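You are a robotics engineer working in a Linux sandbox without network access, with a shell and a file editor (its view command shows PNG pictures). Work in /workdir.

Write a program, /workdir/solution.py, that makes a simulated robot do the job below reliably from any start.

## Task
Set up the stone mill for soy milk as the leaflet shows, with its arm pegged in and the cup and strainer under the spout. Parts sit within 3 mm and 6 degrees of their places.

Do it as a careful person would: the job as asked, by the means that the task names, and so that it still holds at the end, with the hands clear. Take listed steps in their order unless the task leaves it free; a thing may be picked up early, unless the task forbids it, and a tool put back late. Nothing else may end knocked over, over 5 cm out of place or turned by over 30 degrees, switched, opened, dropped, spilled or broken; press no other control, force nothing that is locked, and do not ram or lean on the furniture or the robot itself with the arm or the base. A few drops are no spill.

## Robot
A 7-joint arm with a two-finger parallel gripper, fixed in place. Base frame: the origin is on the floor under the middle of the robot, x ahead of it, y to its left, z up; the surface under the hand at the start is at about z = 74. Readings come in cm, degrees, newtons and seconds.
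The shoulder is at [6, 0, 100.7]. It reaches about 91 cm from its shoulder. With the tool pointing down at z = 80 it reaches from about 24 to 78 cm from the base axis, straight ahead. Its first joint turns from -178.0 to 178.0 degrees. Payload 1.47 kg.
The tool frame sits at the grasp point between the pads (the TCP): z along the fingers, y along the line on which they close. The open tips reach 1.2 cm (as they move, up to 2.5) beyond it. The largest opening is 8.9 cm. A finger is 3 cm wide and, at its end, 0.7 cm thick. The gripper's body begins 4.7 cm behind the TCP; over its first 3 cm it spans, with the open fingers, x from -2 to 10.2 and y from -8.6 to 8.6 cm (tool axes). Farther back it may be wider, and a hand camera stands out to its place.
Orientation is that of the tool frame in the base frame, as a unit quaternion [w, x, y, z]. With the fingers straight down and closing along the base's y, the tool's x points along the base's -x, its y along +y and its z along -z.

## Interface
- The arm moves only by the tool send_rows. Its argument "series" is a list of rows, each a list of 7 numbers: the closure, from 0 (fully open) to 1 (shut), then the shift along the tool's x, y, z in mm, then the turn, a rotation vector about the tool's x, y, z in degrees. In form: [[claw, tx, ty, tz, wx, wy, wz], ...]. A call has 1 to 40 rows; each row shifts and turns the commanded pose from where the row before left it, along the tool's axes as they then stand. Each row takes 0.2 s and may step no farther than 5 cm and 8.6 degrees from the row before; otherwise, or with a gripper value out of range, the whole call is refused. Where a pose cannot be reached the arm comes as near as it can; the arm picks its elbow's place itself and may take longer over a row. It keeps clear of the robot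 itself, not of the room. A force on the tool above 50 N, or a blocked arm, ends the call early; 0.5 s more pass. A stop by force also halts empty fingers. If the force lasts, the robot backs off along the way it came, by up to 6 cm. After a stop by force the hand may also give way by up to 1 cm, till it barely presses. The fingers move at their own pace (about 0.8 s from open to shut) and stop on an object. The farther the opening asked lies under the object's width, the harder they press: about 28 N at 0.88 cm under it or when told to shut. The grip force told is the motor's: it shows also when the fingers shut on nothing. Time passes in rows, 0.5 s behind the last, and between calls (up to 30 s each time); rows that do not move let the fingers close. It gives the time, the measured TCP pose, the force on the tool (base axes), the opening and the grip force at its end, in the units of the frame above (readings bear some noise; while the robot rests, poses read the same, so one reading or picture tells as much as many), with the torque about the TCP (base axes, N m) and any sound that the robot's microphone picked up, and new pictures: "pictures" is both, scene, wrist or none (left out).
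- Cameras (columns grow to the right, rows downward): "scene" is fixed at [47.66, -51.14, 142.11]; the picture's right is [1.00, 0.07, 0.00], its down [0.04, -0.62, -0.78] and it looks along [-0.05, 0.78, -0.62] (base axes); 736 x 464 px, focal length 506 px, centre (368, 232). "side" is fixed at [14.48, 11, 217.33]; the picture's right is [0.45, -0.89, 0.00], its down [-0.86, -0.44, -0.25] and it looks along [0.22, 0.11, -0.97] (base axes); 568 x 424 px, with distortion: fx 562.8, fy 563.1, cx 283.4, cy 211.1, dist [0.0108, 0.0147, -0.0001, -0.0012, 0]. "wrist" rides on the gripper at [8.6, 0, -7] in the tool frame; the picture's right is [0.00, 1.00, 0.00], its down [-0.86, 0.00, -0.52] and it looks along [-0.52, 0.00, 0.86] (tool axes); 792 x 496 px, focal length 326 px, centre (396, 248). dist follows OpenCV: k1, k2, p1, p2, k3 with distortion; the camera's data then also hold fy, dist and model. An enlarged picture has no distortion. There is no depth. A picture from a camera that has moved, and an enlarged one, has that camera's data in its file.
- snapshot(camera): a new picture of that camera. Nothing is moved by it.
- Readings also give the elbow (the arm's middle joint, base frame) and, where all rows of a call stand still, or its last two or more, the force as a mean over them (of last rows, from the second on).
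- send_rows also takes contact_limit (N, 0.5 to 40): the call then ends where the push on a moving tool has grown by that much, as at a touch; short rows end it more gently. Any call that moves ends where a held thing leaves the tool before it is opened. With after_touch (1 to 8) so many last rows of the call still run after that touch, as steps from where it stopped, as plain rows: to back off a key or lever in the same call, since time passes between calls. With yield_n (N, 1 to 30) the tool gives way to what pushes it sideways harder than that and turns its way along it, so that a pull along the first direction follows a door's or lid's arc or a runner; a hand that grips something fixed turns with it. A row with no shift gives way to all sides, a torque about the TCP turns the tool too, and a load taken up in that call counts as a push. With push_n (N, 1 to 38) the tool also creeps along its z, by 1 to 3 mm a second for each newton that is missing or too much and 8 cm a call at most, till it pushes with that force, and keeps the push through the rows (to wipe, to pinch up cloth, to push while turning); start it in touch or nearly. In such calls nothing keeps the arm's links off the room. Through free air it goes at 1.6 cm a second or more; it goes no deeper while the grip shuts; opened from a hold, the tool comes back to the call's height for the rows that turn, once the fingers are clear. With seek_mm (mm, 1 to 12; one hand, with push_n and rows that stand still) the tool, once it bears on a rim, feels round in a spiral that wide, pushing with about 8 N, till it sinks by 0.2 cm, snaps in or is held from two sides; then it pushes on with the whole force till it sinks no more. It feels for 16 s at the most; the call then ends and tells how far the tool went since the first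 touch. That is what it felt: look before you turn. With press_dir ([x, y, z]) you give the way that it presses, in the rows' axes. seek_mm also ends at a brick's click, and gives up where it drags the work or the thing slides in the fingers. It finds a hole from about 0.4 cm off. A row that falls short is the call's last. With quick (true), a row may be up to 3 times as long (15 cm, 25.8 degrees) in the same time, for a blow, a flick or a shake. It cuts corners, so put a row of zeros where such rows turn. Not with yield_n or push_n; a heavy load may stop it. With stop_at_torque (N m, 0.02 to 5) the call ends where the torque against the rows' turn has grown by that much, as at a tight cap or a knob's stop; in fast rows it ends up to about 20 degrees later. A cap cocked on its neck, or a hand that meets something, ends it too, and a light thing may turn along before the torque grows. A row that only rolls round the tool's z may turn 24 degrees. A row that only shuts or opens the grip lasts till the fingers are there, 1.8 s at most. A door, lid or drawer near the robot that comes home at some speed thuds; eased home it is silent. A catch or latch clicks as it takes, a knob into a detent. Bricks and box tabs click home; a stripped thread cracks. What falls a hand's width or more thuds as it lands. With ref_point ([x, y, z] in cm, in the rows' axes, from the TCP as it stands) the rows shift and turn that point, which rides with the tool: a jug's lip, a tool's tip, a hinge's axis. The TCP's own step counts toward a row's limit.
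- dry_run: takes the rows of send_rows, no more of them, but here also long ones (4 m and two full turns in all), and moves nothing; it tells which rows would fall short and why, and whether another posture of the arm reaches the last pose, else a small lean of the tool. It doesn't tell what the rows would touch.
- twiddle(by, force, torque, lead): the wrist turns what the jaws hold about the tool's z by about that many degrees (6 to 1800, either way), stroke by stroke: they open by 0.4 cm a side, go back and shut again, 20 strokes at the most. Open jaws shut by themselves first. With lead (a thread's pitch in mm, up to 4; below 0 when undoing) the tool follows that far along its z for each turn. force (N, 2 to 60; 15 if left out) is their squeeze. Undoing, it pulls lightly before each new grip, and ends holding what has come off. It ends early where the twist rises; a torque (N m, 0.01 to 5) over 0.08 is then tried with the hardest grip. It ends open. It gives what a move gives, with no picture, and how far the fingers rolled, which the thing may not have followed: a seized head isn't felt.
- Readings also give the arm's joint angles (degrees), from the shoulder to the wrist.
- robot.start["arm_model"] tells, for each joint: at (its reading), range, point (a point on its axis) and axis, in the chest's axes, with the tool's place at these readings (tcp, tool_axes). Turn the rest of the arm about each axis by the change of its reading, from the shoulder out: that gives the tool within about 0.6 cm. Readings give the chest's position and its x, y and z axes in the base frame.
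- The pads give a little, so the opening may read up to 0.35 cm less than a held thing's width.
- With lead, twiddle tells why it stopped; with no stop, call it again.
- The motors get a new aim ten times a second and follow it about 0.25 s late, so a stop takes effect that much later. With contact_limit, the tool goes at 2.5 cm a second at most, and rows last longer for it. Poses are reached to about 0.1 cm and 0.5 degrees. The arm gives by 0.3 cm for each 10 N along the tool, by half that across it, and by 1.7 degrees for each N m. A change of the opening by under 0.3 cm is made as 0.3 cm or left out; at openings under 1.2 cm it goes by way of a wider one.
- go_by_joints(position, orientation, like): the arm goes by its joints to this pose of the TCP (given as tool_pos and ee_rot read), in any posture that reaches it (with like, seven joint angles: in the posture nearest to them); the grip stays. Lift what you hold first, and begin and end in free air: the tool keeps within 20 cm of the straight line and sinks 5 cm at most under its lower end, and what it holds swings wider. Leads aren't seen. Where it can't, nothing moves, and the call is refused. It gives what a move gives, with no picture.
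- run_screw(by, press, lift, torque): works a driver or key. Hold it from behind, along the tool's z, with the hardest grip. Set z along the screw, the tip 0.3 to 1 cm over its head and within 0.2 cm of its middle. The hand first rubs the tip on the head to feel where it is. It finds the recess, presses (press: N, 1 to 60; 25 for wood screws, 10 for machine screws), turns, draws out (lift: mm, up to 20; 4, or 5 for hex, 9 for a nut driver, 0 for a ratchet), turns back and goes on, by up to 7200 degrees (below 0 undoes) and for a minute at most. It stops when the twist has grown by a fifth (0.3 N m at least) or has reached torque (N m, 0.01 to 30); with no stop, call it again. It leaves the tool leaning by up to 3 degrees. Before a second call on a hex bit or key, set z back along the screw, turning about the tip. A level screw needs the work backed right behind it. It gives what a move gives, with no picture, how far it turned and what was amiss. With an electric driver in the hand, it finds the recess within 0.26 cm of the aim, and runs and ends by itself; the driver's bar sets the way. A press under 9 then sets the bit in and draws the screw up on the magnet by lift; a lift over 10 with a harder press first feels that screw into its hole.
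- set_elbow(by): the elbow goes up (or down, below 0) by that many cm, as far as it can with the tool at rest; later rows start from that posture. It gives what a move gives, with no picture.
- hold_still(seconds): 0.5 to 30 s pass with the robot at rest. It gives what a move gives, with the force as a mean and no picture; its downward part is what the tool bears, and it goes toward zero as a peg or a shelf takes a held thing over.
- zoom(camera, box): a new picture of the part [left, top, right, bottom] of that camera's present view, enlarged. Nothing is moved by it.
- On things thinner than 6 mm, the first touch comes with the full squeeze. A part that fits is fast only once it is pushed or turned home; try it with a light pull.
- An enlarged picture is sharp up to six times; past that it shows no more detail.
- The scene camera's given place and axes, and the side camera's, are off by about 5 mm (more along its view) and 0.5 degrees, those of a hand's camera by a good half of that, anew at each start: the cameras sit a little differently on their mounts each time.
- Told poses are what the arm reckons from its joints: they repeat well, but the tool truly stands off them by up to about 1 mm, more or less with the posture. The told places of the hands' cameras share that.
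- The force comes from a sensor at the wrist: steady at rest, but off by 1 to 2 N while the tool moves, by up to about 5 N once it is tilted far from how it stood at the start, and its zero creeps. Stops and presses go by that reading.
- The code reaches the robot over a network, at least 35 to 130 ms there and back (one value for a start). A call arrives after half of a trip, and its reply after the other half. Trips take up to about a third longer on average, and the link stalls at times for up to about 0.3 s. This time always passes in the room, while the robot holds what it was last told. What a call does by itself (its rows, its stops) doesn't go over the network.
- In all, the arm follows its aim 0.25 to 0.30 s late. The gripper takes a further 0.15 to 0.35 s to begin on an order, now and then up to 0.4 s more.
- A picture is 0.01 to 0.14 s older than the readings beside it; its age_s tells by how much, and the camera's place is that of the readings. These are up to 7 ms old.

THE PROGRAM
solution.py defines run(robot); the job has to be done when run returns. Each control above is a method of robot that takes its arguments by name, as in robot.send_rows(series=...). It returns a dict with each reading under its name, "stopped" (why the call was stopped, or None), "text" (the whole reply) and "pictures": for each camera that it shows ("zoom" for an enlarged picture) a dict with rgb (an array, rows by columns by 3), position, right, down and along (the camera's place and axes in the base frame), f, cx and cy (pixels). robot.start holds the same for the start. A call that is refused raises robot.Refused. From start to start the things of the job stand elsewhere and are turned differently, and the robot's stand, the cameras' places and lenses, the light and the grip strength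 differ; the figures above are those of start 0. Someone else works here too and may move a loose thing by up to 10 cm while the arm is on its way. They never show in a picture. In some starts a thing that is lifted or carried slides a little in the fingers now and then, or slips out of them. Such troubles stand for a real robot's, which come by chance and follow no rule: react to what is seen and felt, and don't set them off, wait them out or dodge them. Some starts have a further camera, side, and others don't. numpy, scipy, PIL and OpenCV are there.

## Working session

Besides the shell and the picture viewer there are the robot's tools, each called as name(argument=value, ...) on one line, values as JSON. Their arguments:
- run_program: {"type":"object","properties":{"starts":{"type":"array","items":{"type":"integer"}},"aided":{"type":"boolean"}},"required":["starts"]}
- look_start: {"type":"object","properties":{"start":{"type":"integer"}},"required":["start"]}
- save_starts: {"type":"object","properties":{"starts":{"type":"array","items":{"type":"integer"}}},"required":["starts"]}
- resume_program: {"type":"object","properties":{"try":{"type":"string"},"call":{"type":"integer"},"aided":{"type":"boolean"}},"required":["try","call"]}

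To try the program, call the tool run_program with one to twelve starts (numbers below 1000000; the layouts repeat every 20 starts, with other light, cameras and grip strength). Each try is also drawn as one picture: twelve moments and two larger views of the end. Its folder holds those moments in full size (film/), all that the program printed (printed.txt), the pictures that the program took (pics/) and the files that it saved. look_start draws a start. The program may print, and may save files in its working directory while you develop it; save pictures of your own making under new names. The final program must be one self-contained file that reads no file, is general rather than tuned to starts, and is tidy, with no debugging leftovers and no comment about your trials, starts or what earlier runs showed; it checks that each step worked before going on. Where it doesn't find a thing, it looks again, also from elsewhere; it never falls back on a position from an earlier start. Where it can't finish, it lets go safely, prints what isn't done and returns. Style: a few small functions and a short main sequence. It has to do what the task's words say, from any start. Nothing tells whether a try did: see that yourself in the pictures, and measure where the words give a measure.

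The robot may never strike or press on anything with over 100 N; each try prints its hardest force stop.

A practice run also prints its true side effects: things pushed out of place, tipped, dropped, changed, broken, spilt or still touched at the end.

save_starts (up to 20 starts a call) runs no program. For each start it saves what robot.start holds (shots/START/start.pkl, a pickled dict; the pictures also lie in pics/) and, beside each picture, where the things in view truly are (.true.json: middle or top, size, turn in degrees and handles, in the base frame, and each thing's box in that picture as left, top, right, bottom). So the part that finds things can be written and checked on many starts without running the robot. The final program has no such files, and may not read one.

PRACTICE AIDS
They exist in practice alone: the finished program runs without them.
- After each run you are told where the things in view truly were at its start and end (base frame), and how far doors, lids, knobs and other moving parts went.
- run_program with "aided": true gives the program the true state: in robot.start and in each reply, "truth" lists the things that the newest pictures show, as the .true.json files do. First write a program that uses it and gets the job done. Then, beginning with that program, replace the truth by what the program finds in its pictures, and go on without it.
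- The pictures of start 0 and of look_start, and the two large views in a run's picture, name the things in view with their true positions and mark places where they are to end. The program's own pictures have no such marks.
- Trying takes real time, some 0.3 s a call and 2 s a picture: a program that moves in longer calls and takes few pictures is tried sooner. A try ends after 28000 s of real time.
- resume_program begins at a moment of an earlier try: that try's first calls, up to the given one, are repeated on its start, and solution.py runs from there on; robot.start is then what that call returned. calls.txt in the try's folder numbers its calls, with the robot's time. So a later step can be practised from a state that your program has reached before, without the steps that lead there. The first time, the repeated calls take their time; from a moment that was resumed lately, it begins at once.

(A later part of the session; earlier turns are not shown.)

```bash
cd /workdir; cat src/g_rig.py src/f_plan.py
```

```text
# ---------------------------------------------------------------- the robot and what it knows

class Trouble(Exception):
    """A step did not go as planned."""


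def row_count(step, pace):
    """How many rows a step takes at so many cm, or 4 degrees, to a row."""
    return max(np.linalg.norm(step[:3]) / pace, np.linalg.norm(step[3:]) / 0.07)


class Rig:
    """The robot, with the poses of its tool given in the frame that its wrist camera tells."""

    def __init__(self, robot):
        self.robot, self.reading, self.arm = robot, robot.start, Arm(robot.start)
        self.claw, self.bias, self.mounting, self.white = 0.0, np.eye(4), np.eye(4), (0, 0)
        self.table, self.things, self.mounted, self.luck = np.eye(4), {}, set(), 0.0
        self.held = self.held_name = self.grasp = self.taken_from = self.dropped = None
        self.random = np.random.default_rng(0)

    def told(self):
        w, x, y, z = self.reading["ee_rot"]
        return pose(self.reading["tool_pos"], Rotation.from_quat([x, y, z, w]).as_matrix())

    def tool(self):
        return self.told() @ self.bias

    def down(self):
        """Straight down, in the tool's axes."""
        return (-self.tool()[2, :3]).tolist()

    def posture(self):
        return np.radians(self.reading["joint angles"])

    def others(self, *names):
        return [body for name, body in self.things.items() if name not in names]

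    def noise(self, count):
        """Added to costs, so that a step that has failed is tried another way."""
        return self.luck * self.random.random(count)

    def note(self, reading):
        """Takes in a reply; says whether its call ran to the end, and raises if the fingers have lost their load."""
        self.reading = self.robot.hold_still(seconds=0.5) if self.held and reading["stopped"] else reading
        if self.held and self.reading["grip_width"] < 0.3:
            self.dropped = self.held_name
            self.unload()
            raise Trouble("it has slipped out")
        return not reading["stopped"]

    def unload(self):
        """Takes the held part to be where the fingers leave it or, if it was dropped, to lie right below that."""
        T = self.tool() @ self.held.pose
        if self.dropped == self.held_name:
            T = shift(z=Relief(self.table, self.others()).rise(apply(T, self.held.shape.creases[:, :3]), 0.45)) @ T
        self.things[self.held_name], self.held = Body(self.held.shape, T), None

    def is_at(self, target, slack):
        """Whether the tool, and all within 10 cm of it, is within about so many cm of the target."""
        return np.linalg.norm(as_step(inverse(self.tool()) @ target) * (1, 1, 1, 10, 10, 10)) < slack

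    def send(self, steps, **options):
        """Runs steps (cm, radians, in the tool's axes); says whether they all ran."""
        rows = [[self.claw, *map(float, 10 * step[:3]), *map(float, np.degrees(step[3:]))] for step in steps]
        return all(self.note(self.robot.send_rows(series=rows[k:k + 40], **options)) for k in range(0, len(rows), 40))

    def follow(self, poses, **options):
        return self.send([as_step(inverse(a) @ b) for a, b in zip(poses, poses[1:])], **options)

    def glide(self, target, pace=1.5, **options):
        """Goes straight to the target, at most pace cm to a row."""
        whole = as_step(inverse(self.tool()) @ target)
        count = int(row_count(whole, pace)) + 1
        return self.follow([small_move(whole * k / count) for k in range(count + 1)], **options)

    def grip(self, width):
        self.claw = float(np.clip(1 - width / OPENING, 0, 1))
        self.send([np.zeros(6)])

    def creep(self, posture):
        """Takes the tool by slow rows along the way that the joints would, so that a load is never flung."""
        tools = self.arm.chain(np.linspace(self.posture(), posture, 11))[2]
        rows = 10 * max(row_count(as_step(inverse(a) @ b), 1) for a, b in zip(tools, tools[1:]))
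        return self.follow(self.arm.chain(np.linspace(self.posture(), posture, int(rows) + 2))[2])

    def swing(self, posture):
        """Goes to a posture: by the joints, unless there is a load or that is refused."""
        with suppress(self.robot.Refused):
            if not self.held:
                tool = self.arm.chain(posture[None])[2][0]
                x, y, z, w = Rotation.from_matrix(tool[:3, :3]).as_quat().tolist()
                return self.note(self.robot.go_by_joints(position=tool[:3, 3].tolist(), orientation=[w, x, y, z],
                                                         like=np.degrees(posture).tolist()))
        return self.creep(posture)

    def picture(self, centre, radius):
        """A wrist picture of what lies within the radius of the centre."""
        self.note(self.robot.hold_still(seconds=0.5))
        lens, size = self.robot.start["pictures"]["wrist"], np.array([792, 496])
        p = apply(inverse(self.tool() @ MOUNT @ self.mounting), centre)
        depth = max(p[2], 1)
        half = size / 2 * np.clip(lens["f"] * radius * np.linalg.norm(p) / depth ** 2 / 248, 0.2, 1)
        middle = np.clip((lens["cx"], lens["cy"]) + lens["f"] * p[:2] / depth, half, size - half)
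        box = np.clip([middle - half, middle + half], 0, size).ravel().tolist()
        picture = self.robot.zoom(camera="wrist", box=box)["pictures"]["zoom"]
        view = View(picture, self.mounting, self.reading["grip_width"], self.white)
        view.hand += [Body(self.held.shape, view.tool @ self.held.pose)] if self.held else []
        self.bias = inverse(self.told()) @ view.tool
        return view


def clearance_rise(rig, relief, tools, margins=(1.5, 2.5)):
    """How far each tool pose must rise for the hand and its load to travel."""
    rise = relief.hand_rise(tools, rig.reading["grip_width"], np.inf, margins)
    if rig.held:
        rise = np.maximum(rise, relief.rise(apply(tools @ rig.held.pose, rig.held.shape.creases[::3, :3]), margins[0]))
    return rise


def relief_of(rig):
    """The room as far as it is known; till then, whatever stands on the table is taken to be tall."""
    return Relief(rig.table, rig.others(), TABLE if "leaflet" in rig.things else TALLEST)


def route_to(rig, relief, goal):
    """The lowest series of postures by which the arm gets to the goal posture clear of everything."""
    ends = np.array([rig.posture(), goal])
    tools = rig.arm.chain(ends)[2]
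    outward = (tools[:, :3, 3] - rig.arm.shoulder) * (1, 1, 0)
    drifts, levels = (0, (outward - 45 * unit(outward)) / 60), (0, 3, 6, 10, 15, 20, 27, 35)
    for margin, drift, level in product((7.5, 6), drifts, levels):
        raised, lifts = tools.copy(), np.maximum(tools[:, 2, 3].min() + level - tools[:, 2, 3], 0)
        raised[:, :3, 3] += lifts[:, None] * (Z - drift)
        corners = [ends[0], *rig.arm.solve(raised, ends, 6)[0][lifts > 0], goal]
        legs = [(a, b, abs(b - a).max()) for a, b in zip(corners, corners[1:])]
        path = np.vstack([np.linspace(a, b, int(span / 0.015) + 2) for a, b, span in legs])
        hand = clearance_rise(rig, relief, rig.arm.chain(path)[2], (1.05, 1.8))
        if max(hand.max(), relief.rise(rig.arm.links(path), margin).max()) < 0:
            return [posture for a, b, span in legs for posture in np.linspace(a, b, int(span / 0.9) + 2)[1:]]
    raise Trouble("no free way")


def lift_clear(rig, relief):
    rise = clearance_rise(rig, relief, rig.tool()[None])[0]
    if rise > 0:
        rig.glide(shift(z=min(rise + 0.5, 2)) @ rig.tool(), 0.5)
    if rise > 1.5:
        rig.glide(shift(z=min(rise - 1.5, 25)) @ rig.tool(), contact_limit=15)


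def travel(rig, target):
    """Takes the tool up out of wherever it is, across, and down to the target."""
    relief = relief_of(rig)
    posture, cost = rig.arm.reach(target[None], rig.posture())
    if not np.isfinite(cost[0]):
        raise Trouble("out of reach")
    lift_clear(rig, relief)
    above = shift(z=np.clip(clearance_rise(rig, relief, target[None])[0] + 0.5, 0, 25)) @ target
    for posture in route_to(rig, relief, rig.arm.solve(above[None], posture, 6)[0][0]):
        if not rig.swing(posture):
            raise Trouble("the arm was stopped on its way")
    if above[2, 3] > target[2, 3] + 0.1:
        rig.glide(target, contact_limit=8)
    if not rig.is_at(target, 1.2):
        raise Trouble("the tool did not get there")


# ---------------------------------------------------------------- planning

Grasp = namedtuple("Grasp", "cost tool width gap", defaults=[0.8])


class Relief:
    """The heights of everything in the room, with the walls behind the table and at its left end, where tools hang."""
    CELL, CORNER = 0.15, np.array([-75, -100])

    def __init__(self, table, bodies, floor=TABLE):
        self.table, self.back, self.walled, self.grown = table, inverse(table), bool(bodies), {}
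        self.heights = np.full((1100, 1000), floor, np.float32)
        for body in bodies:
            points = apply(body.pose, np.vstack([body.shape.skin, body.shape.creases])[:, :3])
            np.maximum.at(self.heights, self.cells(points), points[:, 2])

    def cells(self, points):
        flat = (points @ self.back[:2, :3].T + (self.back[:2, 3] - self.CORNER)) / self.CELL
        return tuple(np.clip(flat[..., k].astype(np.int32), 0, self.heights.shape[k] - 1) for k in (0, 1))

    def top(self, points, margin):
        """The height of the highest thing within the margin of each point."""
        if margin not in self.grown:
            size = 2 * round(margin / self.CELL) + 1
            kernel = cv2.getStructuringElement(cv2.MORPH_ELLIPSE if 0.3 < margin < 3 else cv2.MORPH_RECT, (size, size))
            self.grown[margin] = heights = cv2.dilate(self.heights, kernel)
            if self.walled:
                # Close work keeps farther from the walls than the ways to it must, so that it can be got to.
                inset = np.interp(margin, (0.6, 1, 2.5, 20), (4.5, 3.2, 3.2, 23))
                left, rear = self.cells(apply(self.table, (inset - TABLE_SIZE[0] / 2, TABLE_SIZE[1] / 2 - inset, 0)))
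                heights[:left], heights[:, rear:] = 300, 300
        return self.grown[margin][self.cells(points)]

    def rise(self, points, margin):
        """How far each set of points must rise to keep the margin."""
        return (self.top(points, margin) - points[..., 2]).max(-1) + 0.8 * margin

    def hand_rise(self, tools, width, limit, margins=(0.13, 0.6)):
        """How far each tool pose must rise to keep the margins of fingers and hand, exact up to the limit."""
        rise = np.full(len(tools), -np.inf)
        for stride in 9, 1:
            for points, margin in zip(hand_points(round(min(width, 8.8), 1)), margins):
                fair = rise <= limit
                if fair.any():
                    rise[fair] = np.maximum(rise[fair], self.rise(apply(tools[fair], points[::stride]), margin))
        return rise


def pinches(shape, turned):
    """The ways in which the pads can take the shape with the tool turned like this."""
    turned = pose(shape.centre * abs(turned[:3, 1])) @ turned
    x, y, z, _, facing, _ = moved(inverse(turned), shape.skin).T
    pace, found = max(0.25, shape.radius / 10), []
    for middle in spread([x.min() - 1], [x.max() + 1], 1.3 * pace)[:, 0]:
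        for tip in np.arange(z.min() + 0.45, min(z.min() + 5, z.max() + 0.7), 0.6 * pace):
            half = abs(y[(abs(x - middle) < 1.7) & (z < tip + 0.1)]).max(initial=0)
            touch = (abs(x - middle) < 1.45) & (tip - 3.5 < z) & (z < tip - 0.2) & (y < 0.05 - half) & (facing < -0.97)
            if touch.sum() > 2 and half < 3.8:
                centre = np.array([x[touch].mean(), 0, z[touch].mean()])
                extent = np.hypot(np.ptp(x[touch]), np.ptp(z[touch])) + shape.step
                lever = np.linalg.norm(apply(turned, centre) - shape.centre)
                inset = min(1.5 - abs(centre[0] - middle), tip - 0.15 - centre[2])
                cost = 1 / extent + 0.1 * lever + 0.2 / inset + 0.05 * abs(tip - 1.3 - centre[2])
                found.append(Grasp(cost, turned @ shift(middle, 0, tip - tip_reach(2 * half)), round(2 * half, 1)))
    return found


@lru_cache(None)
def grasps(name):
    """The grasps of a part, as tool poses in its frame, in groups of one orientation."""
    def weighed(grasp):
        # The camera should look towards the end that goes in first, at the part's origin, rather than stand over it.
        # The spout is taken by its ends only to right it.
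        by_ends = name == "spout" and grasp.width > 5
        return grasp._replace(cost=grasp.cost + 0.08 * max(inverse(grasp.tool)[0, 3], 0) + 3 * by_ends)

    leans = [turn(Y, 180 + lean) for lean in range(-165 if name in ("arm", "spout") else 0, 181, 15)]
    crosswise = {"arm": ON_EDGE @ leans, "spout": turn(Z, 90) @ leans}.get(name, [ON_EDGE] * (name in PINS))
    groups = [sorted(pinches(SHAPES[name], turned), key=lambda grasp: grasp.cost) for turned in (*leans, *crosswise)]
    return [[weighed(grasp._replace(tool=spin @ grasp.tool @ roll)) for grasp in group] for group in groups if group
            for roll in (np.eye(4), turn(Z, 180)) for spin in (SPINS if name == "stone" else SPINS[:1])]


def stance_costs(arm, near, relief, tools):
    """The posture for each tool pose and its cost, which is infinite if the arm can't work there."""
    tilt = np.degrees(np.arccos(np.clip(-tools[:, 2, 2], -1, 1)))
    postures, costs, fair = np.zeros((len(tools), 7)), np.full(len(tools), np.inf), tilt < 95
    if fair.any():
        postures[fair], costs[fair] = arm.reach(tools[fair], near)
        costs[relief.rise(arm.links(postures), 7.5) > 0] = np.inf
    return postures, costs + 0.008 * tilt + np.maximum(-tools[:, 2, 0], 0)


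class Site:
    """The equivalent poses in which a part lies or is to lie; the hand may let it fall, or need room to approach."""

    def __init__(self, poses, shape, table, others, fall=0.0, approach=()):
        self.poses, self.fall, self.stops, self.relief = poses, fall, (np.eye(4), *approach), Relief(table, others)
        self.checks = [(self.relief, np.eye(4), 0), (self.relief, np.eye(4), 2),
                       (Relief(table, [Body(shape, poses[0])]), np.eye(4), 2)]
        self.checks += [(self.relief, offset, 0) for offset in approach]

    def stances(self, arm, near, tool):
        """The cost of the arm's posture at each of the poses, or on the approach if that is worse."""
        return np.max([stance_costs(arm, near, self.relief, offset @ self.poses @ tool)[1] for offset in self.stops], 0)

    def rise(self, tools, grasp):
        """How far the hand must stay above the tool poses to shut and open there."""
        rise = np.zeros(len(tools))
        for relief, offset, gaps in self.checks:
            fair = rise <= self.fall
            if fair.any():
                width = grasp.width + gaps * grasp.gap
                rise[fair] = np.maximum(rise[fair], relief.hand_rise(offset @ tools[fair], width, self.fall))
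        return rise

    def costs(self, grasp, among):
        """The cost of the lack of room for the hand, at the poses that are among the given ones."""
        tools, rise = self.poses @ grasp.tool, np.full(len(self.poses), np.inf)
        rise[among] = self.rise(tools[among], grasp)
        fair = rise <= self.fall
        tight = self.relief.hand_rise(tools[fair], grasp.width + 2 * grasp.gap, 1.2, (0.45, 1.5))
        rise[fair], rise[~fair] = rise[fair] + 0.5 * np.clip(tight, 0, 1.2), np.inf
        return rise


def plan_grasp(name, sites, arm, near, noise):
    """The cheapest grasp that serves at all the sites: its cost, itself, and the pose picked at each site."""
    groups = [([site.stances(arm, near, group[0].tool) + noise(len(site.poses)) for site in sites], group)
              for group in grasps(name) if all((site.poses @ group[0].tool)[:, 2, 2].min() < 0.08 for site in sites)]
    best = 30, None, None
    for stances, group in sorted(groups, key=lambda pair: sum(map(min, pair[0]))):
        for grasp in group + [grasp._replace(cost=grasp.cost + 0.5, gap=0.45) for grasp in group]:
            total, picked = grasp.cost + sum(map(min, stances)), []
            for site, stance in zip(sites, stances):
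                if total < best[0]:
                    costs = stance - stance.min()
                    costs += site.costs(grasp, total + costs < best[0])
                    total += costs.min()
                    picked.append(site.poses[costs.argmin()])
            if total < best[0]:
                tools = [offset @ T @ grasp.tool
                         for site, T in zip(sites, picked) for offset in (shift(z=4), *site.stops)]
                if np.isinf(arm.reach(np.array(tools), near)[1]).any():
                    break
                best = total, grasp, picked
    return best
```

```bash
cd /workdir; cat src/d_search.py src/c_vision.py
```

```text
# ---------------------------------------------------------------- finding things

def likeness(chroma, colour):
    """From -1 to 1: how much rather the pixels are of this colour than of the others."""
    odds = {}
    for name, (red, blue, red_spread, blue_spread, link) in COLOURS.items():
        a, b = (chroma[..., 0] - red) / red_spread, (chroma[..., 1] - blue) / blue_spread
        far = (a * a - 2 * link * a * b + b * b) / (1 - link ** 2)
        odds[name] = (1 + far / 4) ** -3 / (red_spread * blue_spread * np.sqrt(1 - link ** 2))
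    anything = 0.05 + 0.03 * sum(odds.values()) + 0.3 * (odds["table"] + odds["mat"])
    own = odds[colour] * (3 if colour in ("table", "mat") else 1)
    return (own - anything) / (own + anything)


def ground_grid(centre, reach, cell, z=TABLE):
    steps = np.arange(-reach, reach + cell / 2, cell)
    return np.stack(np.broadcast_arrays(centre[0] + steps, centre[1] + steps[:, None], z), -1)


def table_white(view):
    """The commonest chroma of the surface under the camera."""
    points = ground_grid(view.eye + 15 * view.camera[:3, 2], 30, 1.5).reshape(-1, 3)
    chroma = view.chroma(view.project(points[view.shows(points)])[None])[0] + view.white
    white = np.median(chroma, 0)
    for width in np.geomspace(0.06, 0.02, 12):
        white = np.average(chroma, 0, bell(chroma - white, width).prod(1) + 1e-12)
    return white


def find_plate(corners, tone, views, masks, frame, reach):
    """The pose within reach (x, y, heading) of the frame at which a plate's tone stands out best along its rim."""
    sides = np.roll(corners, -1, 0) - corners
    rim = np.vstack([spread(a, a + side, np.linalg.norm(side) / 10) for a, side in zip(corners, sides)])
    inward = np.repeat(unit(np.roll(sides, -1, 0)), 10, 0)
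    pixels, images = np.mgrid[:792:3, :496:3].T, []
    for view in views:
        seen = view.shows(view.unproject(pixels.reshape(-1, 2), 100), masks).reshape(pixels.shape[:2])
        images.append(np.where(seen, tone(view, pixels), np.nan).astype(np.float32))
    random = np.random.default_rng(0)
    tries = random.uniform(-1, 1, (12000, 3)) * reach
    for strip in 2.5, 2, 1.5, 1, 0.7:
        poses = np.tile(np.eye(4), (len(tries), 1, 1))
        poses[:, :2, 3] = tries[:, :2]
        poses[:, :3, :3] = Rotation.from_rotvec(tries[:, 2:] * Z, degrees=True).as_matrix()
        inner, outer = (apply(frame @ poses, rim + way * inward) for way in (strip, -strip))
        rises = [sample(image, view.project(inner) / 3) - sample(image, view.project(outer) / 3)
                 for view, image in zip(views, images)]
        contrast = np.nansum(np.clip(rises, -1, 1), 0) / (np.isfinite(rises).sum(0) + 0.5)
        best = np.argsort(-contrast.sum(1))[:40]
        tries = np.repeat(tries[best], 50, 0) + random.normal(0, 0.6 * strip, (2000, 3))
    return frame @ poses[best[0]]


def oblong(size, z):
    return np.array([(-1, -1, 0), (1, -1, 0), (1, 1, 0), (-1, 1, 0)]) * (*size, 0) / 2 + z * Z


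def find_table(basin, views, shoulder):
    """The table's frame: x along its front, y away from the robot."""
    ahead = shift(*basin.centre[:2], TABLE) @ turn(Z, heading_of(basin.centre - shoulder) - 90)
    return find_plate(oblong(TABLE_SIZE, 0), lambda view, at: sample(view.logs, at)[..., 1], views, [basin],
                      ahead @ shift(y=10), (25, 22, 35))


def find_furniture(basin, views, table):
    """The two mats and the leaflet."""
    found = {}
    for name, side in ("rack", -1), ("mat", 1):
        found[name] = find_plate(oblong((23, 19), 1), lambda view, at: likeness(view.chroma(at), "mat"), views, [basin],
                                 table @ shift(28 * side, -10), (24, 24, 40))
    plate = np.array([(-21, 0, 0), (21, 0, 0), (21, 15.25, 26.5), (-21, 15.25, 26.5)])
    found["leaflet"] = find_plate(plate, lambda view, at: np.clip(view.chroma(at)[..., 1] / 0.07, 0, 1), views, [basin],
                                  table @ shift(y=12), (28, 16, 30))
    return {name: fit(Body(SHAPES[name], T), views, [basin], (0.8, 0.6, 0.4, 0.2, 0.1, 0.1), LEVEL)
            for name, T in found.items()}


def colour_map(points, views, colour, masks):
    """The likeness at a grid of points, over the views that show them."""
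    total, count = -0.05, 0.3
    for view in views:
        seen = view.shows(points.reshape(-1, 3), masks).reshape(points.shape[:2])
        total, count = total + seen * likeness(view.chroma(view.project(points)), colour), count + seen
    return (total / count).astype(np.float32)


class Patch:
    """The colours of one view round a place, against which silhouettes of one shape are scored."""

    def __init__(self, view, shape, place, reach, masks, others):
        self.view, self.shape, self.place = view, shape, place
        self.cell = 1.3 * shape.step * view.scale(place)
        self.half, self.slack = (int(length / (1.3 * shape.step)) + 4 for length in (1.2 * shape.radius, reach))
        pixels = view.project(place) + self.cell * ground_grid((0, 0), self.half + self.slack, 1)[..., :2]
        depth, flat = view.f / view.scale(place), pixels.reshape(-1, 2)
        seen = view.shows(view.unproject(flat, max(depth - shape.radius, 1)), others)
        seen &= view.shows(view.unproject(flat, 3 * depth), masks)
        chroma = view.chroma(pixels)
        self.maps = [(likeness(chroma, colour) * seen.reshape(pixels.shape[:2])).astype(np.float32)
                     for colour in shape.colours]
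        self.weight = seen.mean() + 1e-6

    def scores(self, body, offsets):
        """Up to 1, for each offset of the body: its colours lie under its silhouette, and not round it."""
        points, middle = apply(body.pose, self.shape.skin[:, :3]), self.view.project(body.centre)
        order = np.argsort(-apply(self.view.back, points)[:, 2])
        cells = np.round((self.view.project(points) - middle) / self.cell)
        x, y = np.clip(cells + self.half, 0, 2 * self.half)[order].T
        paint = np.zeros((2 * self.half + 1,) * 2, np.uint8)
        paint[y.astype(int), x.astype(int)] = self.shape.paint[order] + 1
        inside = np.sign(paint)
        ring = cv2.dilate(inside, np.ones((5, 5))) - inside
        parts = [(image, paint == k + 1) for k, image in enumerate(self.maps)] + [(-np.max(self.maps, 0), ring)]
        total = sum(cv2.matchTemplate(image, mask.astype(np.float32), cv2.TM_CCORR) for image, mask in parts)
        at = (self.view.project(body.centre + offsets) - self.view.project(self.place)) / self.cell + self.slack
        return sample(total, at[None])[0] / (inside.sum() + ring.sum())


def colour_masks(shape, others):
    """The known bodies that could be taken for this shape by their colour."""
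    return [body for body in others if body.shape is SHAPES["leaflet"] or any(
        likeness(np.array(COLOURS[theirs][:2]), shape.colours[0]) > -0.5 for theirs in body.shape.colours)]


def colour_support(body, views, others):
    patches = [Patch(view, body.shape, body.centre, 0, colour_masks(body.shape, others), others) for view in views]
    return np.average([patch.scores(body, np.zeros((1, 3)))[0] for patch in patches],
                      weights=[patch.weight for patch in patches])


def likely_places(shape, views, others, ground, count):
    """The places over the ground grid where the shape's first colour gathers."""
    masks, cell = colour_masks(shape, others), ground[0, 1, 0] - ground[0, 0, 0]
    blobs = []
    for height in 0.25, 0.6, 1, 1.4:
        likely = np.maximum(colour_map(ground + height * shape.radius * Z, views, shape.colours[0], masks), 0) ** 2
        narrow, wide = (cv2.GaussianBlur(likely, (0, 0), share * shape.radius / cell) for share in (0.3, 0.7))
        blobs.append(narrow - wide)
    likely = np.max(blobs, 0)
    places, least = [], max(0.2 * likely.max(), 0.01)
    while len(places) < count and likely.max() > least:
        places.append(ground.reshape(-1, 3)[likely.argmax()])
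        likely[np.linalg.norm(ground - places[-1], axis=2) < 1.2 * shape.radius] = 0
    return places


def resting_turns(name):
    rolls = [turn(X, roll) for roll in (0, 90, 135, 180, 225, 270)]
    lying = {"basin": rolls[:1], "arm": rolls[:2], "spout": rolls + [turn(Y, -90)]}.get(name, [ON_EDGE])
    standing = [np.eye(4), turn(X, 180)] * (name in (*ROUND, "stone"))
    return standing + [spin @ T for spin in SPINS for T in lying]


def best_silhouette(bodies, patches, reach):
    """For each of the bodies, its score and the body shifted to where its silhouette fits best."""
    shape = bodies[0].shape
    offsets = np.mgrid[-reach:reach:15j, -reach:reach:15j, -0.5:0.5:3j].reshape(3, -1).T
    found = []
    for body in bodies:
        scores = sum(patch.weight * patch.scores(body, offsets) for patch in patches)
        scores = scores / sum(patch.weight for patch in patches) - 0.02 * abs(offsets[:, 2])
        found.append((scores.max(), Body(shape, pose(offsets[scores.argmax()]) @ body.pose)))
    return sorted(found, key=lambda pair: -pair[0])


def guesses_at(name, place, views, others):
    """A few unlike poses in which the thing may rest at this place, with their scores and the views of it."""
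    shape = SHAPES[name]
    reach = 0.8 + 0.35 * shape.radius
    bodies = [Body(shape, T @ pose(-shape.centre)) for T in resting_turns(name)]
    bodies = [Body(shape, pose(place - body.skin()[:, 2].min() * Z) @ body.pose) for body in bodies]
    middle = np.mean([body.centre for body in bodies], 0)
    patches = [Patch(view, shape, middle, 1.5 * reach + 1.5, colour_masks(shape, others), others)
               for view in views if view.shows(middle[None])[0]]
    guesses = []
    for score, body in best_silhouette(bodies, patches, reach) if patches else ():
        fresh = all(np.linalg.norm(as_step(body.back @ other.pose)[3:]) > 0.9 for _, other, _ in guesses)
        if fresh and len(guesses) < 4 or np.allclose(body.pose[:3, :3], np.eye(3)):
            guesses.append((score, body, [patch.view for patch in patches]))
    return guesses


def support(body, views, others):
    """Up to 2: how well edges and colours bear the body out."""
    return edge_support(body, views, others) + colour_support(body, views, others)


def best_fit(bodies, views, others):
    """The support and the body that comes out best when each is fitted to its edges."""
    fitted = [fit(body, views, others, (0.35, 0.25, 0.2, 0.15, 0.1, 0.07, 0.05)) for body in bodies]
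    return max(((support(body, views, others), body) for body in fitted), key=lambda pair: pair[0])


def rivals(name, body):
    """The poses that this one is easily mistaken for."""
    leaned = [body.turned(turn(axis, degrees)) for axis in (X, Y) for degrees in (-13, 13)]
    own_turns = {"pivot": [], "spout": [(X, 180), (Y, 180), (Z, 180)], "arm": [(Z, 180), (X, 30), (X, -30)]}
    return leaned + [body.turned(turn(body.pose[:3, :3] @ axis, degrees))
                     for axis, degrees in own_turns.get(name, [(X, 180)])]


def polish(name, best, views, others):
    """Goes on to a rival pose for as long as one fits the views better."""
    for _ in range(0 if name == "basin" else 4):
        rival = best_fit(rivals(name, best[1]), views, others)
        if rival[0] < best[0] + 0.01:
            break
        best = rival
    return spun_to_holes(best[1], views, others) if name == "stone" else best


def spun_to_holes(stone, views, others):
    """The stone turned about its axis till its two holes lie on dark spots, after its support."""
    spins, darkness = np.array([stone.pose @ turn(Z, degrees) for degrees in range(360)]), 0
    for view in views:
        for hole, degrees in ((3.75, 0, 3.6), 11), ((-1.4, 0, 3.6), 30):
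            spots = apply(spins, [hole])[:, 0]
            green = sample(view.logs, view.project(spots)[None])[0, :, 1]
            beside = np.minimum(np.roll(green, degrees), np.roll(green, -degrees))
            darkness += np.maximum(beside - green, 0) * view.shows(spots, [stone, *others])
    best = gaussian_filter1d(darkness, 4, mode="wrap").argmax()
    stone = fit(Body(stone.shape, spins[best]), views, others, (0.15, 0.1, 0.07, 0.05, 0.04))
    return support(stone, views, others), stone


def find(name, views, others, ground):
    """The best-supported body of that name on the ground grid, after its support."""
    places = likely_places(SHAPES[name], views, others, ground, 6)
    guesses = [guess for place in places for guess in guesses_at(name, place, views, others)]
    guesses.sort(key=lambda guess: -guess[0])
    fits = [(best_fit([body], showing, others), showing) for score, body, showing in guesses[:10]
            if score > guesses[0][0] - 0.3]
    fits.sort(key=lambda entry: -entry[0][0])
    return max([(0, None)] + [polish(name, *entry, others) for entry in fits[:2]], key=lambda pair: pair[0])


# ---------------------------------------------------------------- measuring in pictures

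SURE = 0.9
LEVEL, NEAR = (3, 3, 0.02, 0.001, 0.001, 0.1), (0.1, 0.1, 0.1, 0.03, 0.03, 0.03)


class View:
    """A picture with its camera, and the hand if it is the wrist's."""

    def __init__(self, picture, mounting=np.eye(4), width=None, white=(0, 0)):
        self.told = rigid(pose(picture["position"], np.c_[picture["right"], picture["down"], picture["along"]]))
        self.f, self.centre = picture["f"], np.array([picture["cx"], picture["cy"]]) - 0.5
        self.size = np.array(picture["rgb"].shape[1::-1])
        self.logs = cv2.GaussianBlur(np.log(picture["rgb"].astype(np.float32) + 12), (0, 0), 0.8)
        self.white, self.tool = white, self.told @ inverse(MOUNT)
        self.hand = [] if width is None else [Body(hand_shape(round(width, 1)), self.tool)]
        self.mount(mounting)

    def mount(self, mounting):
        """Corrects the camera's told pose by the way it really sits."""
        self.camera = self.told @ mounting
        self.back, self.eye = inverse(self.camera), self.camera[:3, 3]

    def project(self, points):
        p = apply(self.back, points)
        return self.centre + self.f * p[..., :2] / np.maximum(p[..., 2:], 1e-3)

    def unproject(self, pixels, depth):
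        return apply(self.camera, depth * np.c_[(pixels - self.centre) / self.f, np.ones(len(pixels))])

    def chroma(self, pixels):
        logs = sample(self.logs, pixels)
        return logs[..., ::2] - logs[..., 1:2] - self.white

    def scale(self, point):
        """Pixels to a cm at that point."""
        return self.f / max(apply(self.back, point)[2], 1)

    def shows(self, points, bodies=()):
        """Which points are in the picture and not behind the hand or one of the bodies."""
        seen = (abs(self.project(points) - self.size / 2) < self.size / 2 - 4).all(1)
        for body in [*bodies, *self.hand]:
            seen[seen] = ~body.hides(points[seen], self.eye)
        return seen

    def visible_edges(self, body, others):
        edges = body.edges(self.eye)
        return edges[self.shows(edges[:, :3], [body, *others])]

    def profiles(self, edges, reach):
        """Looks across each model edge, reach pixels either way: its normal, and where and how strong edges are."""
        at = self.project(edges[:, :3])
        along = unit(self.project(edges[:, :3] + 0.01 * edges[:, 3:]) - at)
        across = along[:, ::-1] * (-1, 1)
        steps = np.arange(-reach - 2, reach + 3)
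        lines = at[:, None] + across[:, None] * steps[:, None]
        profile = sum(sample(self.logs, lines + k * along[:, None]) for k in (-3, -1.5, 0, 1.5, 3)) / 5
        slope = np.linalg.norm(profile[:, 2:] - profile[:, :-2], axis=2) / 2
        before, here, after = slope[:, :-2], slope[:, 1:-1], slope[:, 2:]
        strength = here ** 2 / (here ** 2 + 0.04 ** 2) * ((here >= after) & (here > before) & (here > 0.012))
        offsets = steps[2:-2] + np.clip(0.5 * (before - after) / (before - 2 * here + after - 1e-9), -0.5, 0.5)
        return across, offsets, strength

    def match(self, edges, blur):
        """Pairs model edges with the picture's, after a vote on their common shift: normals, offsets and weights."""
        reach = int(3 * blur) + 2
        across, offsets, strength = self.profiles(edges, reach)
        shifts = np.mgrid[-2:2:17j, -2:2:17j].reshape(2, -1)
        shifts = shifts[:, np.hypot(*shifts) <= 2]
        expected = blur * across @ shifts
        smooth = cv2.GaussianBlur(strength, (2 * reach + 1, 1), 0.5 + blur / 6)
        votes = np.take_along_axis(smooth, np.round(expected).astype(int) + reach, 1).sum(0)
        expected = expected[:, [(votes * bell(np.hypot(*shifts), 3)).argmax()]]
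        weights = strength * bell(offsets - expected, 0.5 + blur / 2)
        best = np.arange(len(edges)), weights.argmax(1)
        return across, offsets[best], weights[best]


def bell(x, width):
    return np.exp(-0.5 * (x / width) ** 2)


def sample(image, pixels):
    pixels = pixels.astype(np.float32)
    return cv2.remap(image, pixels[..., 0], pixels[..., 1], cv2.INTER_LINEAR, borderMode=cv2.BORDER_REPLICATE)


def edge_equations(body, view, others, tolerance):
    """A row for each edge point: how it moves with the body (6) and with the camera (6), its miss, its weight."""
    edges = view.visible_edges(body, others)
    if len(edges) < 5:
        return np.zeros((0, 14))
    blur = max(tolerance * view.scale(body.centre), 1)
    across, offsets, weights = view.match(edges, blur)
    points = edges[:, :3]
    pull = np.stack([((view.project(points + 1e-3 * axis) - view.project(points)) * across).sum(1) / 1e-3
                     for axis in (X, Y, Z)], 1)
    R, C = body.pose[:3, :3], view.camera[:3, :3]
    rows = np.c_[pull @ R, np.cross(points - body.pose[:3, 3], pull) @ R,
                 -pull @ C, -np.cross(points - view.eye, pull) @ C, offsets]
    return np.c_[rows / (0.5 + blur / 2), weights]


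def robust_step(rows, strayed, doubt):
    """The step that explains most of the misses, held back by how far the unknowns have strayed already."""
    A, misses, weights = rows[:, :len(doubt)], rows[:, 12], 0.1 * rows[:, 13]
    trust, firm = weights, 1 / np.square(doubt)
    for _ in range(5):
        step = np.linalg.solve(A.T * trust @ A + np.diag(firm), A.T * trust @ misses - firm * strayed)
        trust = weights / (1 + (misses - A @ step) ** 2) ** 2
    return step


def fit(body, views, others, tolerances, doubt=(1, 1, 1, 0.3, 0.3, 0.3)):
    """Moves a body onto its edges in the views; doubt is how far (cm, radians) it may be from where it was put."""
    first = body
    for tolerance in tolerances:
        rows = np.vstack([edge_equations(body, view, others, tolerance) for view in views])
        body = Body(body.shape, body.pose @ small_move(robust_step(rows, as_step(first.back @ body.pose), doubt)))
    return body


def edge_support(body, views, others, tolerance=0.04, power=0.5):
    """How well the views bear out the body's edges, counted up by a power of the share of them that shows."""
    support, usual = [0.0], 0.6 * len(views) * len(body.shape.creases)
    for view in views:
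        edges = view.visible_edges(body, others)
        if len(edges):
            blur = max(tolerance * view.scale(body.centre), 0.8)
            _, offsets, strength = view.profiles(edges, int(2 * blur) + 1)
            support += list((strength * bell(offsets, blur)).max(1))
    return np.mean(support) * (len(support) / usual) ** power


def best_heading(body, views, others):
    """The body turned a little about its z, to where its edges are borne out best."""
    turned = [Body(body.shape, body.pose @ turn(Z, degrees)) for degrees in np.arange(-7, 7.1, 0.7)]
    return max(turned, key=lambda rival: edge_support(rival, views, others, 0.1))


def calibrate(basin, views):
    """Fits the level basin together with the way that the wrist camera sits on its mount."""
    first, mounting = basin, np.eye(4)
    doubt = (9, 9, 0.03, 1e-3, 1e-3, 9, 0.4, 0.4, 0.4, 0.01, 0.01, 0.01)
    for tolerances in np.geomspace(0.6, 0.08, 9), np.geomspace(0.2, 0.04, 9):
        basin = best_heading(basin, views, [])
        for tolerance in tolerances:
            rows = np.vstack([edge_equations(basin, view, [], tolerance) for view in views])
            step = robust_step(rows, np.r_[as_step(first.back @ basin.pose), as_step(mounting)], doubt)
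            basin, mounting = Body(basin.shape, basin.pose @ small_move(step[:6])), mounting @ small_move(step[6:])
            for view in views:
                view.mount(mounting)
    return basin, mounting
```

```bash
cd /workdir; cat dev/lib.py; cat dev/build.py; ls dev; ls runs/026_start787 | head -50
```

```text
import os,sys,glob,pickle,json,time
os.environ['OMP_NUM_THREADS']='1'; os.environ['OPENBLAS_NUM_THREADS']='1'
from PIL import Image
def load(upto='z'):
    src=''.join(open(f).read() for f in sorted(glob.glob('/workdir/src/*.py')) if os.path.basename(f)[0]<=upto)
    open('/tmp/_src.py','w').write(src)
    return compile(src,'/tmp/_src.py','exec')
def start_of(i): return pickle.load(open(f'/workdir/shots/{i}/start.pkl','rb'))
SHORT={'stone mill basin':'basin','brass pivot':'pivot','top millstone':'stone','mill arm':'arm','locking peg':'peg','mill handle':'handle','bean hopper':'hopper','soy milk cup':'cup','pulp strainer':'strainer','bamboo spout':'spout'}
def truth_of(i):
    T={}
    for f in glob.glob(f'/workdir/shots/{i}/pics/*.true.json'):
        for t in json.load(open(f))['things']:
            n=SHORT.get(t['name'],t['name'])
            if 'green' in n: n='left' if t['centre'][2]>74.8 else 'right'
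            if 'leaflet' in n: n='leaflet'
            T[n]=t
    return T
def grid(ims,cols,out,size=None,labels=None):
    import cv2,numpy as np
    ims=[np.ascontiguousarray(cv2.resize(i,size,interpolation=cv2.INTER_AREA) if size else i) for i in ims]
    if labels:
        for i,l in zip(ims,labels): cv2.putText(i,str(l),(3,14),0,.5,(255,255,0),1,cv2.LINE_AA)
    while len(ims)%cols: ims.append(ims[0]*0)
    Image.fromarray(np.vstack([np.hstack(ims[i:i+cols]) for i in range(0,len(ims),cols)])).save(out)
def survey_of(i): return pickle.load(open(glob.glob(f'/workdir/runs/00[78]_start{i}/survey.pkl')[0],'rb'))
DEV='''
def overlay(view,rgb,bodies,others=(),col=(255,0,255)):
    im=(255*(rgb/255.)**.7).astype(np.uint8).copy()
    for b in bodies:
        for p in view.project(view.visible_edges(b,[o for o in others if o is not b])[:,:3]): cv2.circle(im,(int(p[0]*16),int(p[1]*16)),12,col,-1,cv2.LINE_AA,4)
    return im
def crop(view,im,body,size=160,m=1.25):
    c=view.project(body.centre); r=max(body.shape.radius*m,2)*view.scale(body.centre); k=size/(2*r)
    return cv2.warpAffine(im,np.array([[k,0,size/2-k*c[0]],[0,k,size/2-k*c[1]]]),(size,size),flags=cv2.INTER_AREA if k<1 else cv2.INTER_LINEAR)
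def shot(view,rgb,body,others=(),size=160,m=1.25):
    c=view.project(body.centre); r=max(body.shape.radius*m,2)*view.scale(body.centre); k=size/(2*r)
    im=crop(view,(255*(rgb/255.)**.7).astype(np.uint8),body,size,m)
    for p in (view.project(view.visible_edges(body,[o for o in others if o is not body])[:,:3])-c)*k+size/2: cv2.circle(im,(int(p[0]*16),int(p[1]*16)),6,(255,0,255),-1,cv2.LINE_AA,4)
    return im
def from_truth(name,t):
    sh=SHAPES[name]; c=shift(*t['centre']); Y0=turn(Z,t['yaw']); out=[]
    if name=='basin': return [c@Y0@shift(-4.35,0,-5.9)]
    k=t['tilt']
    if k==0: return [c@Y0@shift(*-sh.centre)]
    for d in range(0,360,15):
        R=turn((np.cos(np.radians(d)),np.sin(np.radians(d)),0),k)
        out.append(c@turn(Z,t['yaw']-np.degrees(np.arctan2(R[1,0],R[0,0])) if k<60 or k>120 else 0)@R@shift(*-sh.centre))
    return out
'''
DEV+='''
def load_v(path):
    d=pickle.load(open(path,'rb')); V=[]
    for pic,w in d['views']:
        pic=dict(pic,rgb=cv2.imdecode(pic['rgb'],1)); v=View(pic,d['mounting'],w,d['white']); v.rgb=pic['rgb']; V.append(v)
    return Body(SHAPES[d['name']],d['pose']),V,[Body(SHAPES[n],T) for n,T in d['others']]
def _f(v,d=2): return '['+' '.join(f'{x:.{d}f}' for x in np.ravel(v))+']'
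'''
import sys,glob
src=''.join(open(f).read() for f in sorted(glob.glob('/workdir/src/*.py')))
if len(sys.argv)>1:
    for f in sys.argv[1:]: src+='\n\n'+open(f'/workdir/dev/{f}.py').read()
compile(src,'solution.py','exec')
open('/workdir/solution.py','w').write(src); print(src.count('\n'),'lines')
import os,builtins,dis,types
os.makedirs('/tmp/b',exist_ok=True); os.chdir('/tmp/b'); G={}; code=compile(src,'solution.py','exec'); exec(code,G)
def walk(c):
    for i in dis.get_instructions(c):
        if i.opname=='LOAD_GLOBAL' and i.argval not in G and not hasattr(builtins,i.argval): print('UNDEFINED',i.argval,c.co_name)
    for k in c.co_consts:
        if isinstance(k,types.CodeType): walk(k)
walk(code)
ba.py
both.sh
br.sh
brief.sh
build.py
cal004.npy
cal004.pkl
collect_main.py
colours.pkl
colours.py
ed.py
edge_stats.py
exp.py
f.sh
fit_truth.py
gt0.pkl
gt1.pkl
gt10.pkl
gt11.pkl
gt12.pkl
gt13.pkl
gt14.pkl
gt15.pkl
gt16.pkl
gt17.pkl
gt18.pkl
gt19.pkl
gt2.pkl
gt3.pkl
gt4.pkl
gt5.pkl
gt6.pkl
gt7.pkl
gt8.pkl
gt9.pkl
held_err.py
insp_stats.py
leftmat0.pkl
leftmat1.pkl
leftmat10.pkl
leftmat11.pkl
leftmat12.pkl
leftmat13.pkl
leftmat14.pkl
leftmat15.pkl
leftmat16.pkl
leftmat17.pkl
leftmat18.pkl
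leftmat19.pkl
leftmat2.pkl
leftmat3.pkl
leftmat4.pkl
leftmat5.pkl
leftmat6.pkl
leftmat7.pkl
leftmat8.pkl
leftmat9.pkl
lg.sh
lib.py
lib0.py
measure.py
mix.py
mock.py
models.py
mon.sh
mont.py
old_geometry.py
parts004.pkl
res.py
res.sh
rest.py
room0.pkl
room1.pkl
room10.pkl
room11.pkl
room12.pkl
room13.pkl
room14.pkl
room15.pkl
room16.pkl
room17.pkl
room18.pkl
room19.pkl
room2.pkl
room3.pkl
room4.pkl
room5.pkl
room6.pkl
room7.pkl
room8.pkl
room9.pkl
seat_stats.py
t1.py
t2.py
t3.py
t4.py
t5.py
t6.py
t7.py
t8.py
test_basin.py
test_held.py
test_held2.py
test_hole.py
test_parts.py
test_plan.py
test_room.py
test_table.py
trace.py
calls.txt
film
film.png
log.txt
o050_pivot.jpg
o054_pivot.jpg
o058_pivot.jpg
o076_pivot.jpg
o082_pivot.jpg
o086_basin.jpg
o091_basin.jpg
o094_basin.jpg
o097_pivot.jpg
o102_pivot.jpg
o106_pivot.jpg
o110_basin.jpg
o116_basin.jpg
o119_basin.jpg
o131_pivot.jpg
o136_pivot.jpg
o144_pivot.jpg
o156_basin.jpg
o161_basin.jpg
o164_basin.jpg
o178_pivot.jpg
o183_pivot.jpg
o187_handle.jpg
o192_handle.jpg
o197_handle.jpg
o211_handle.jpg
o220_pivot.jpg
o224_pivot.jpg
o230_pivot.jpg
o255_pivot.jpg
o259_pivot.jpg
o262_basin.jpg
o267_basin.jpg
o271_basin.jpg
o286_pivot.jpg
o291_pivot.jpg
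o295_pivot.jpg
o307_pivot.jpg
o309_basin.jpg
o312_pivot.jpg
o322_basin.jpg
o322_pivot.jpg
o327_basin.jpg
o327_pivot.jpg
o330_stone.jpg
o334_stone.jpg
```

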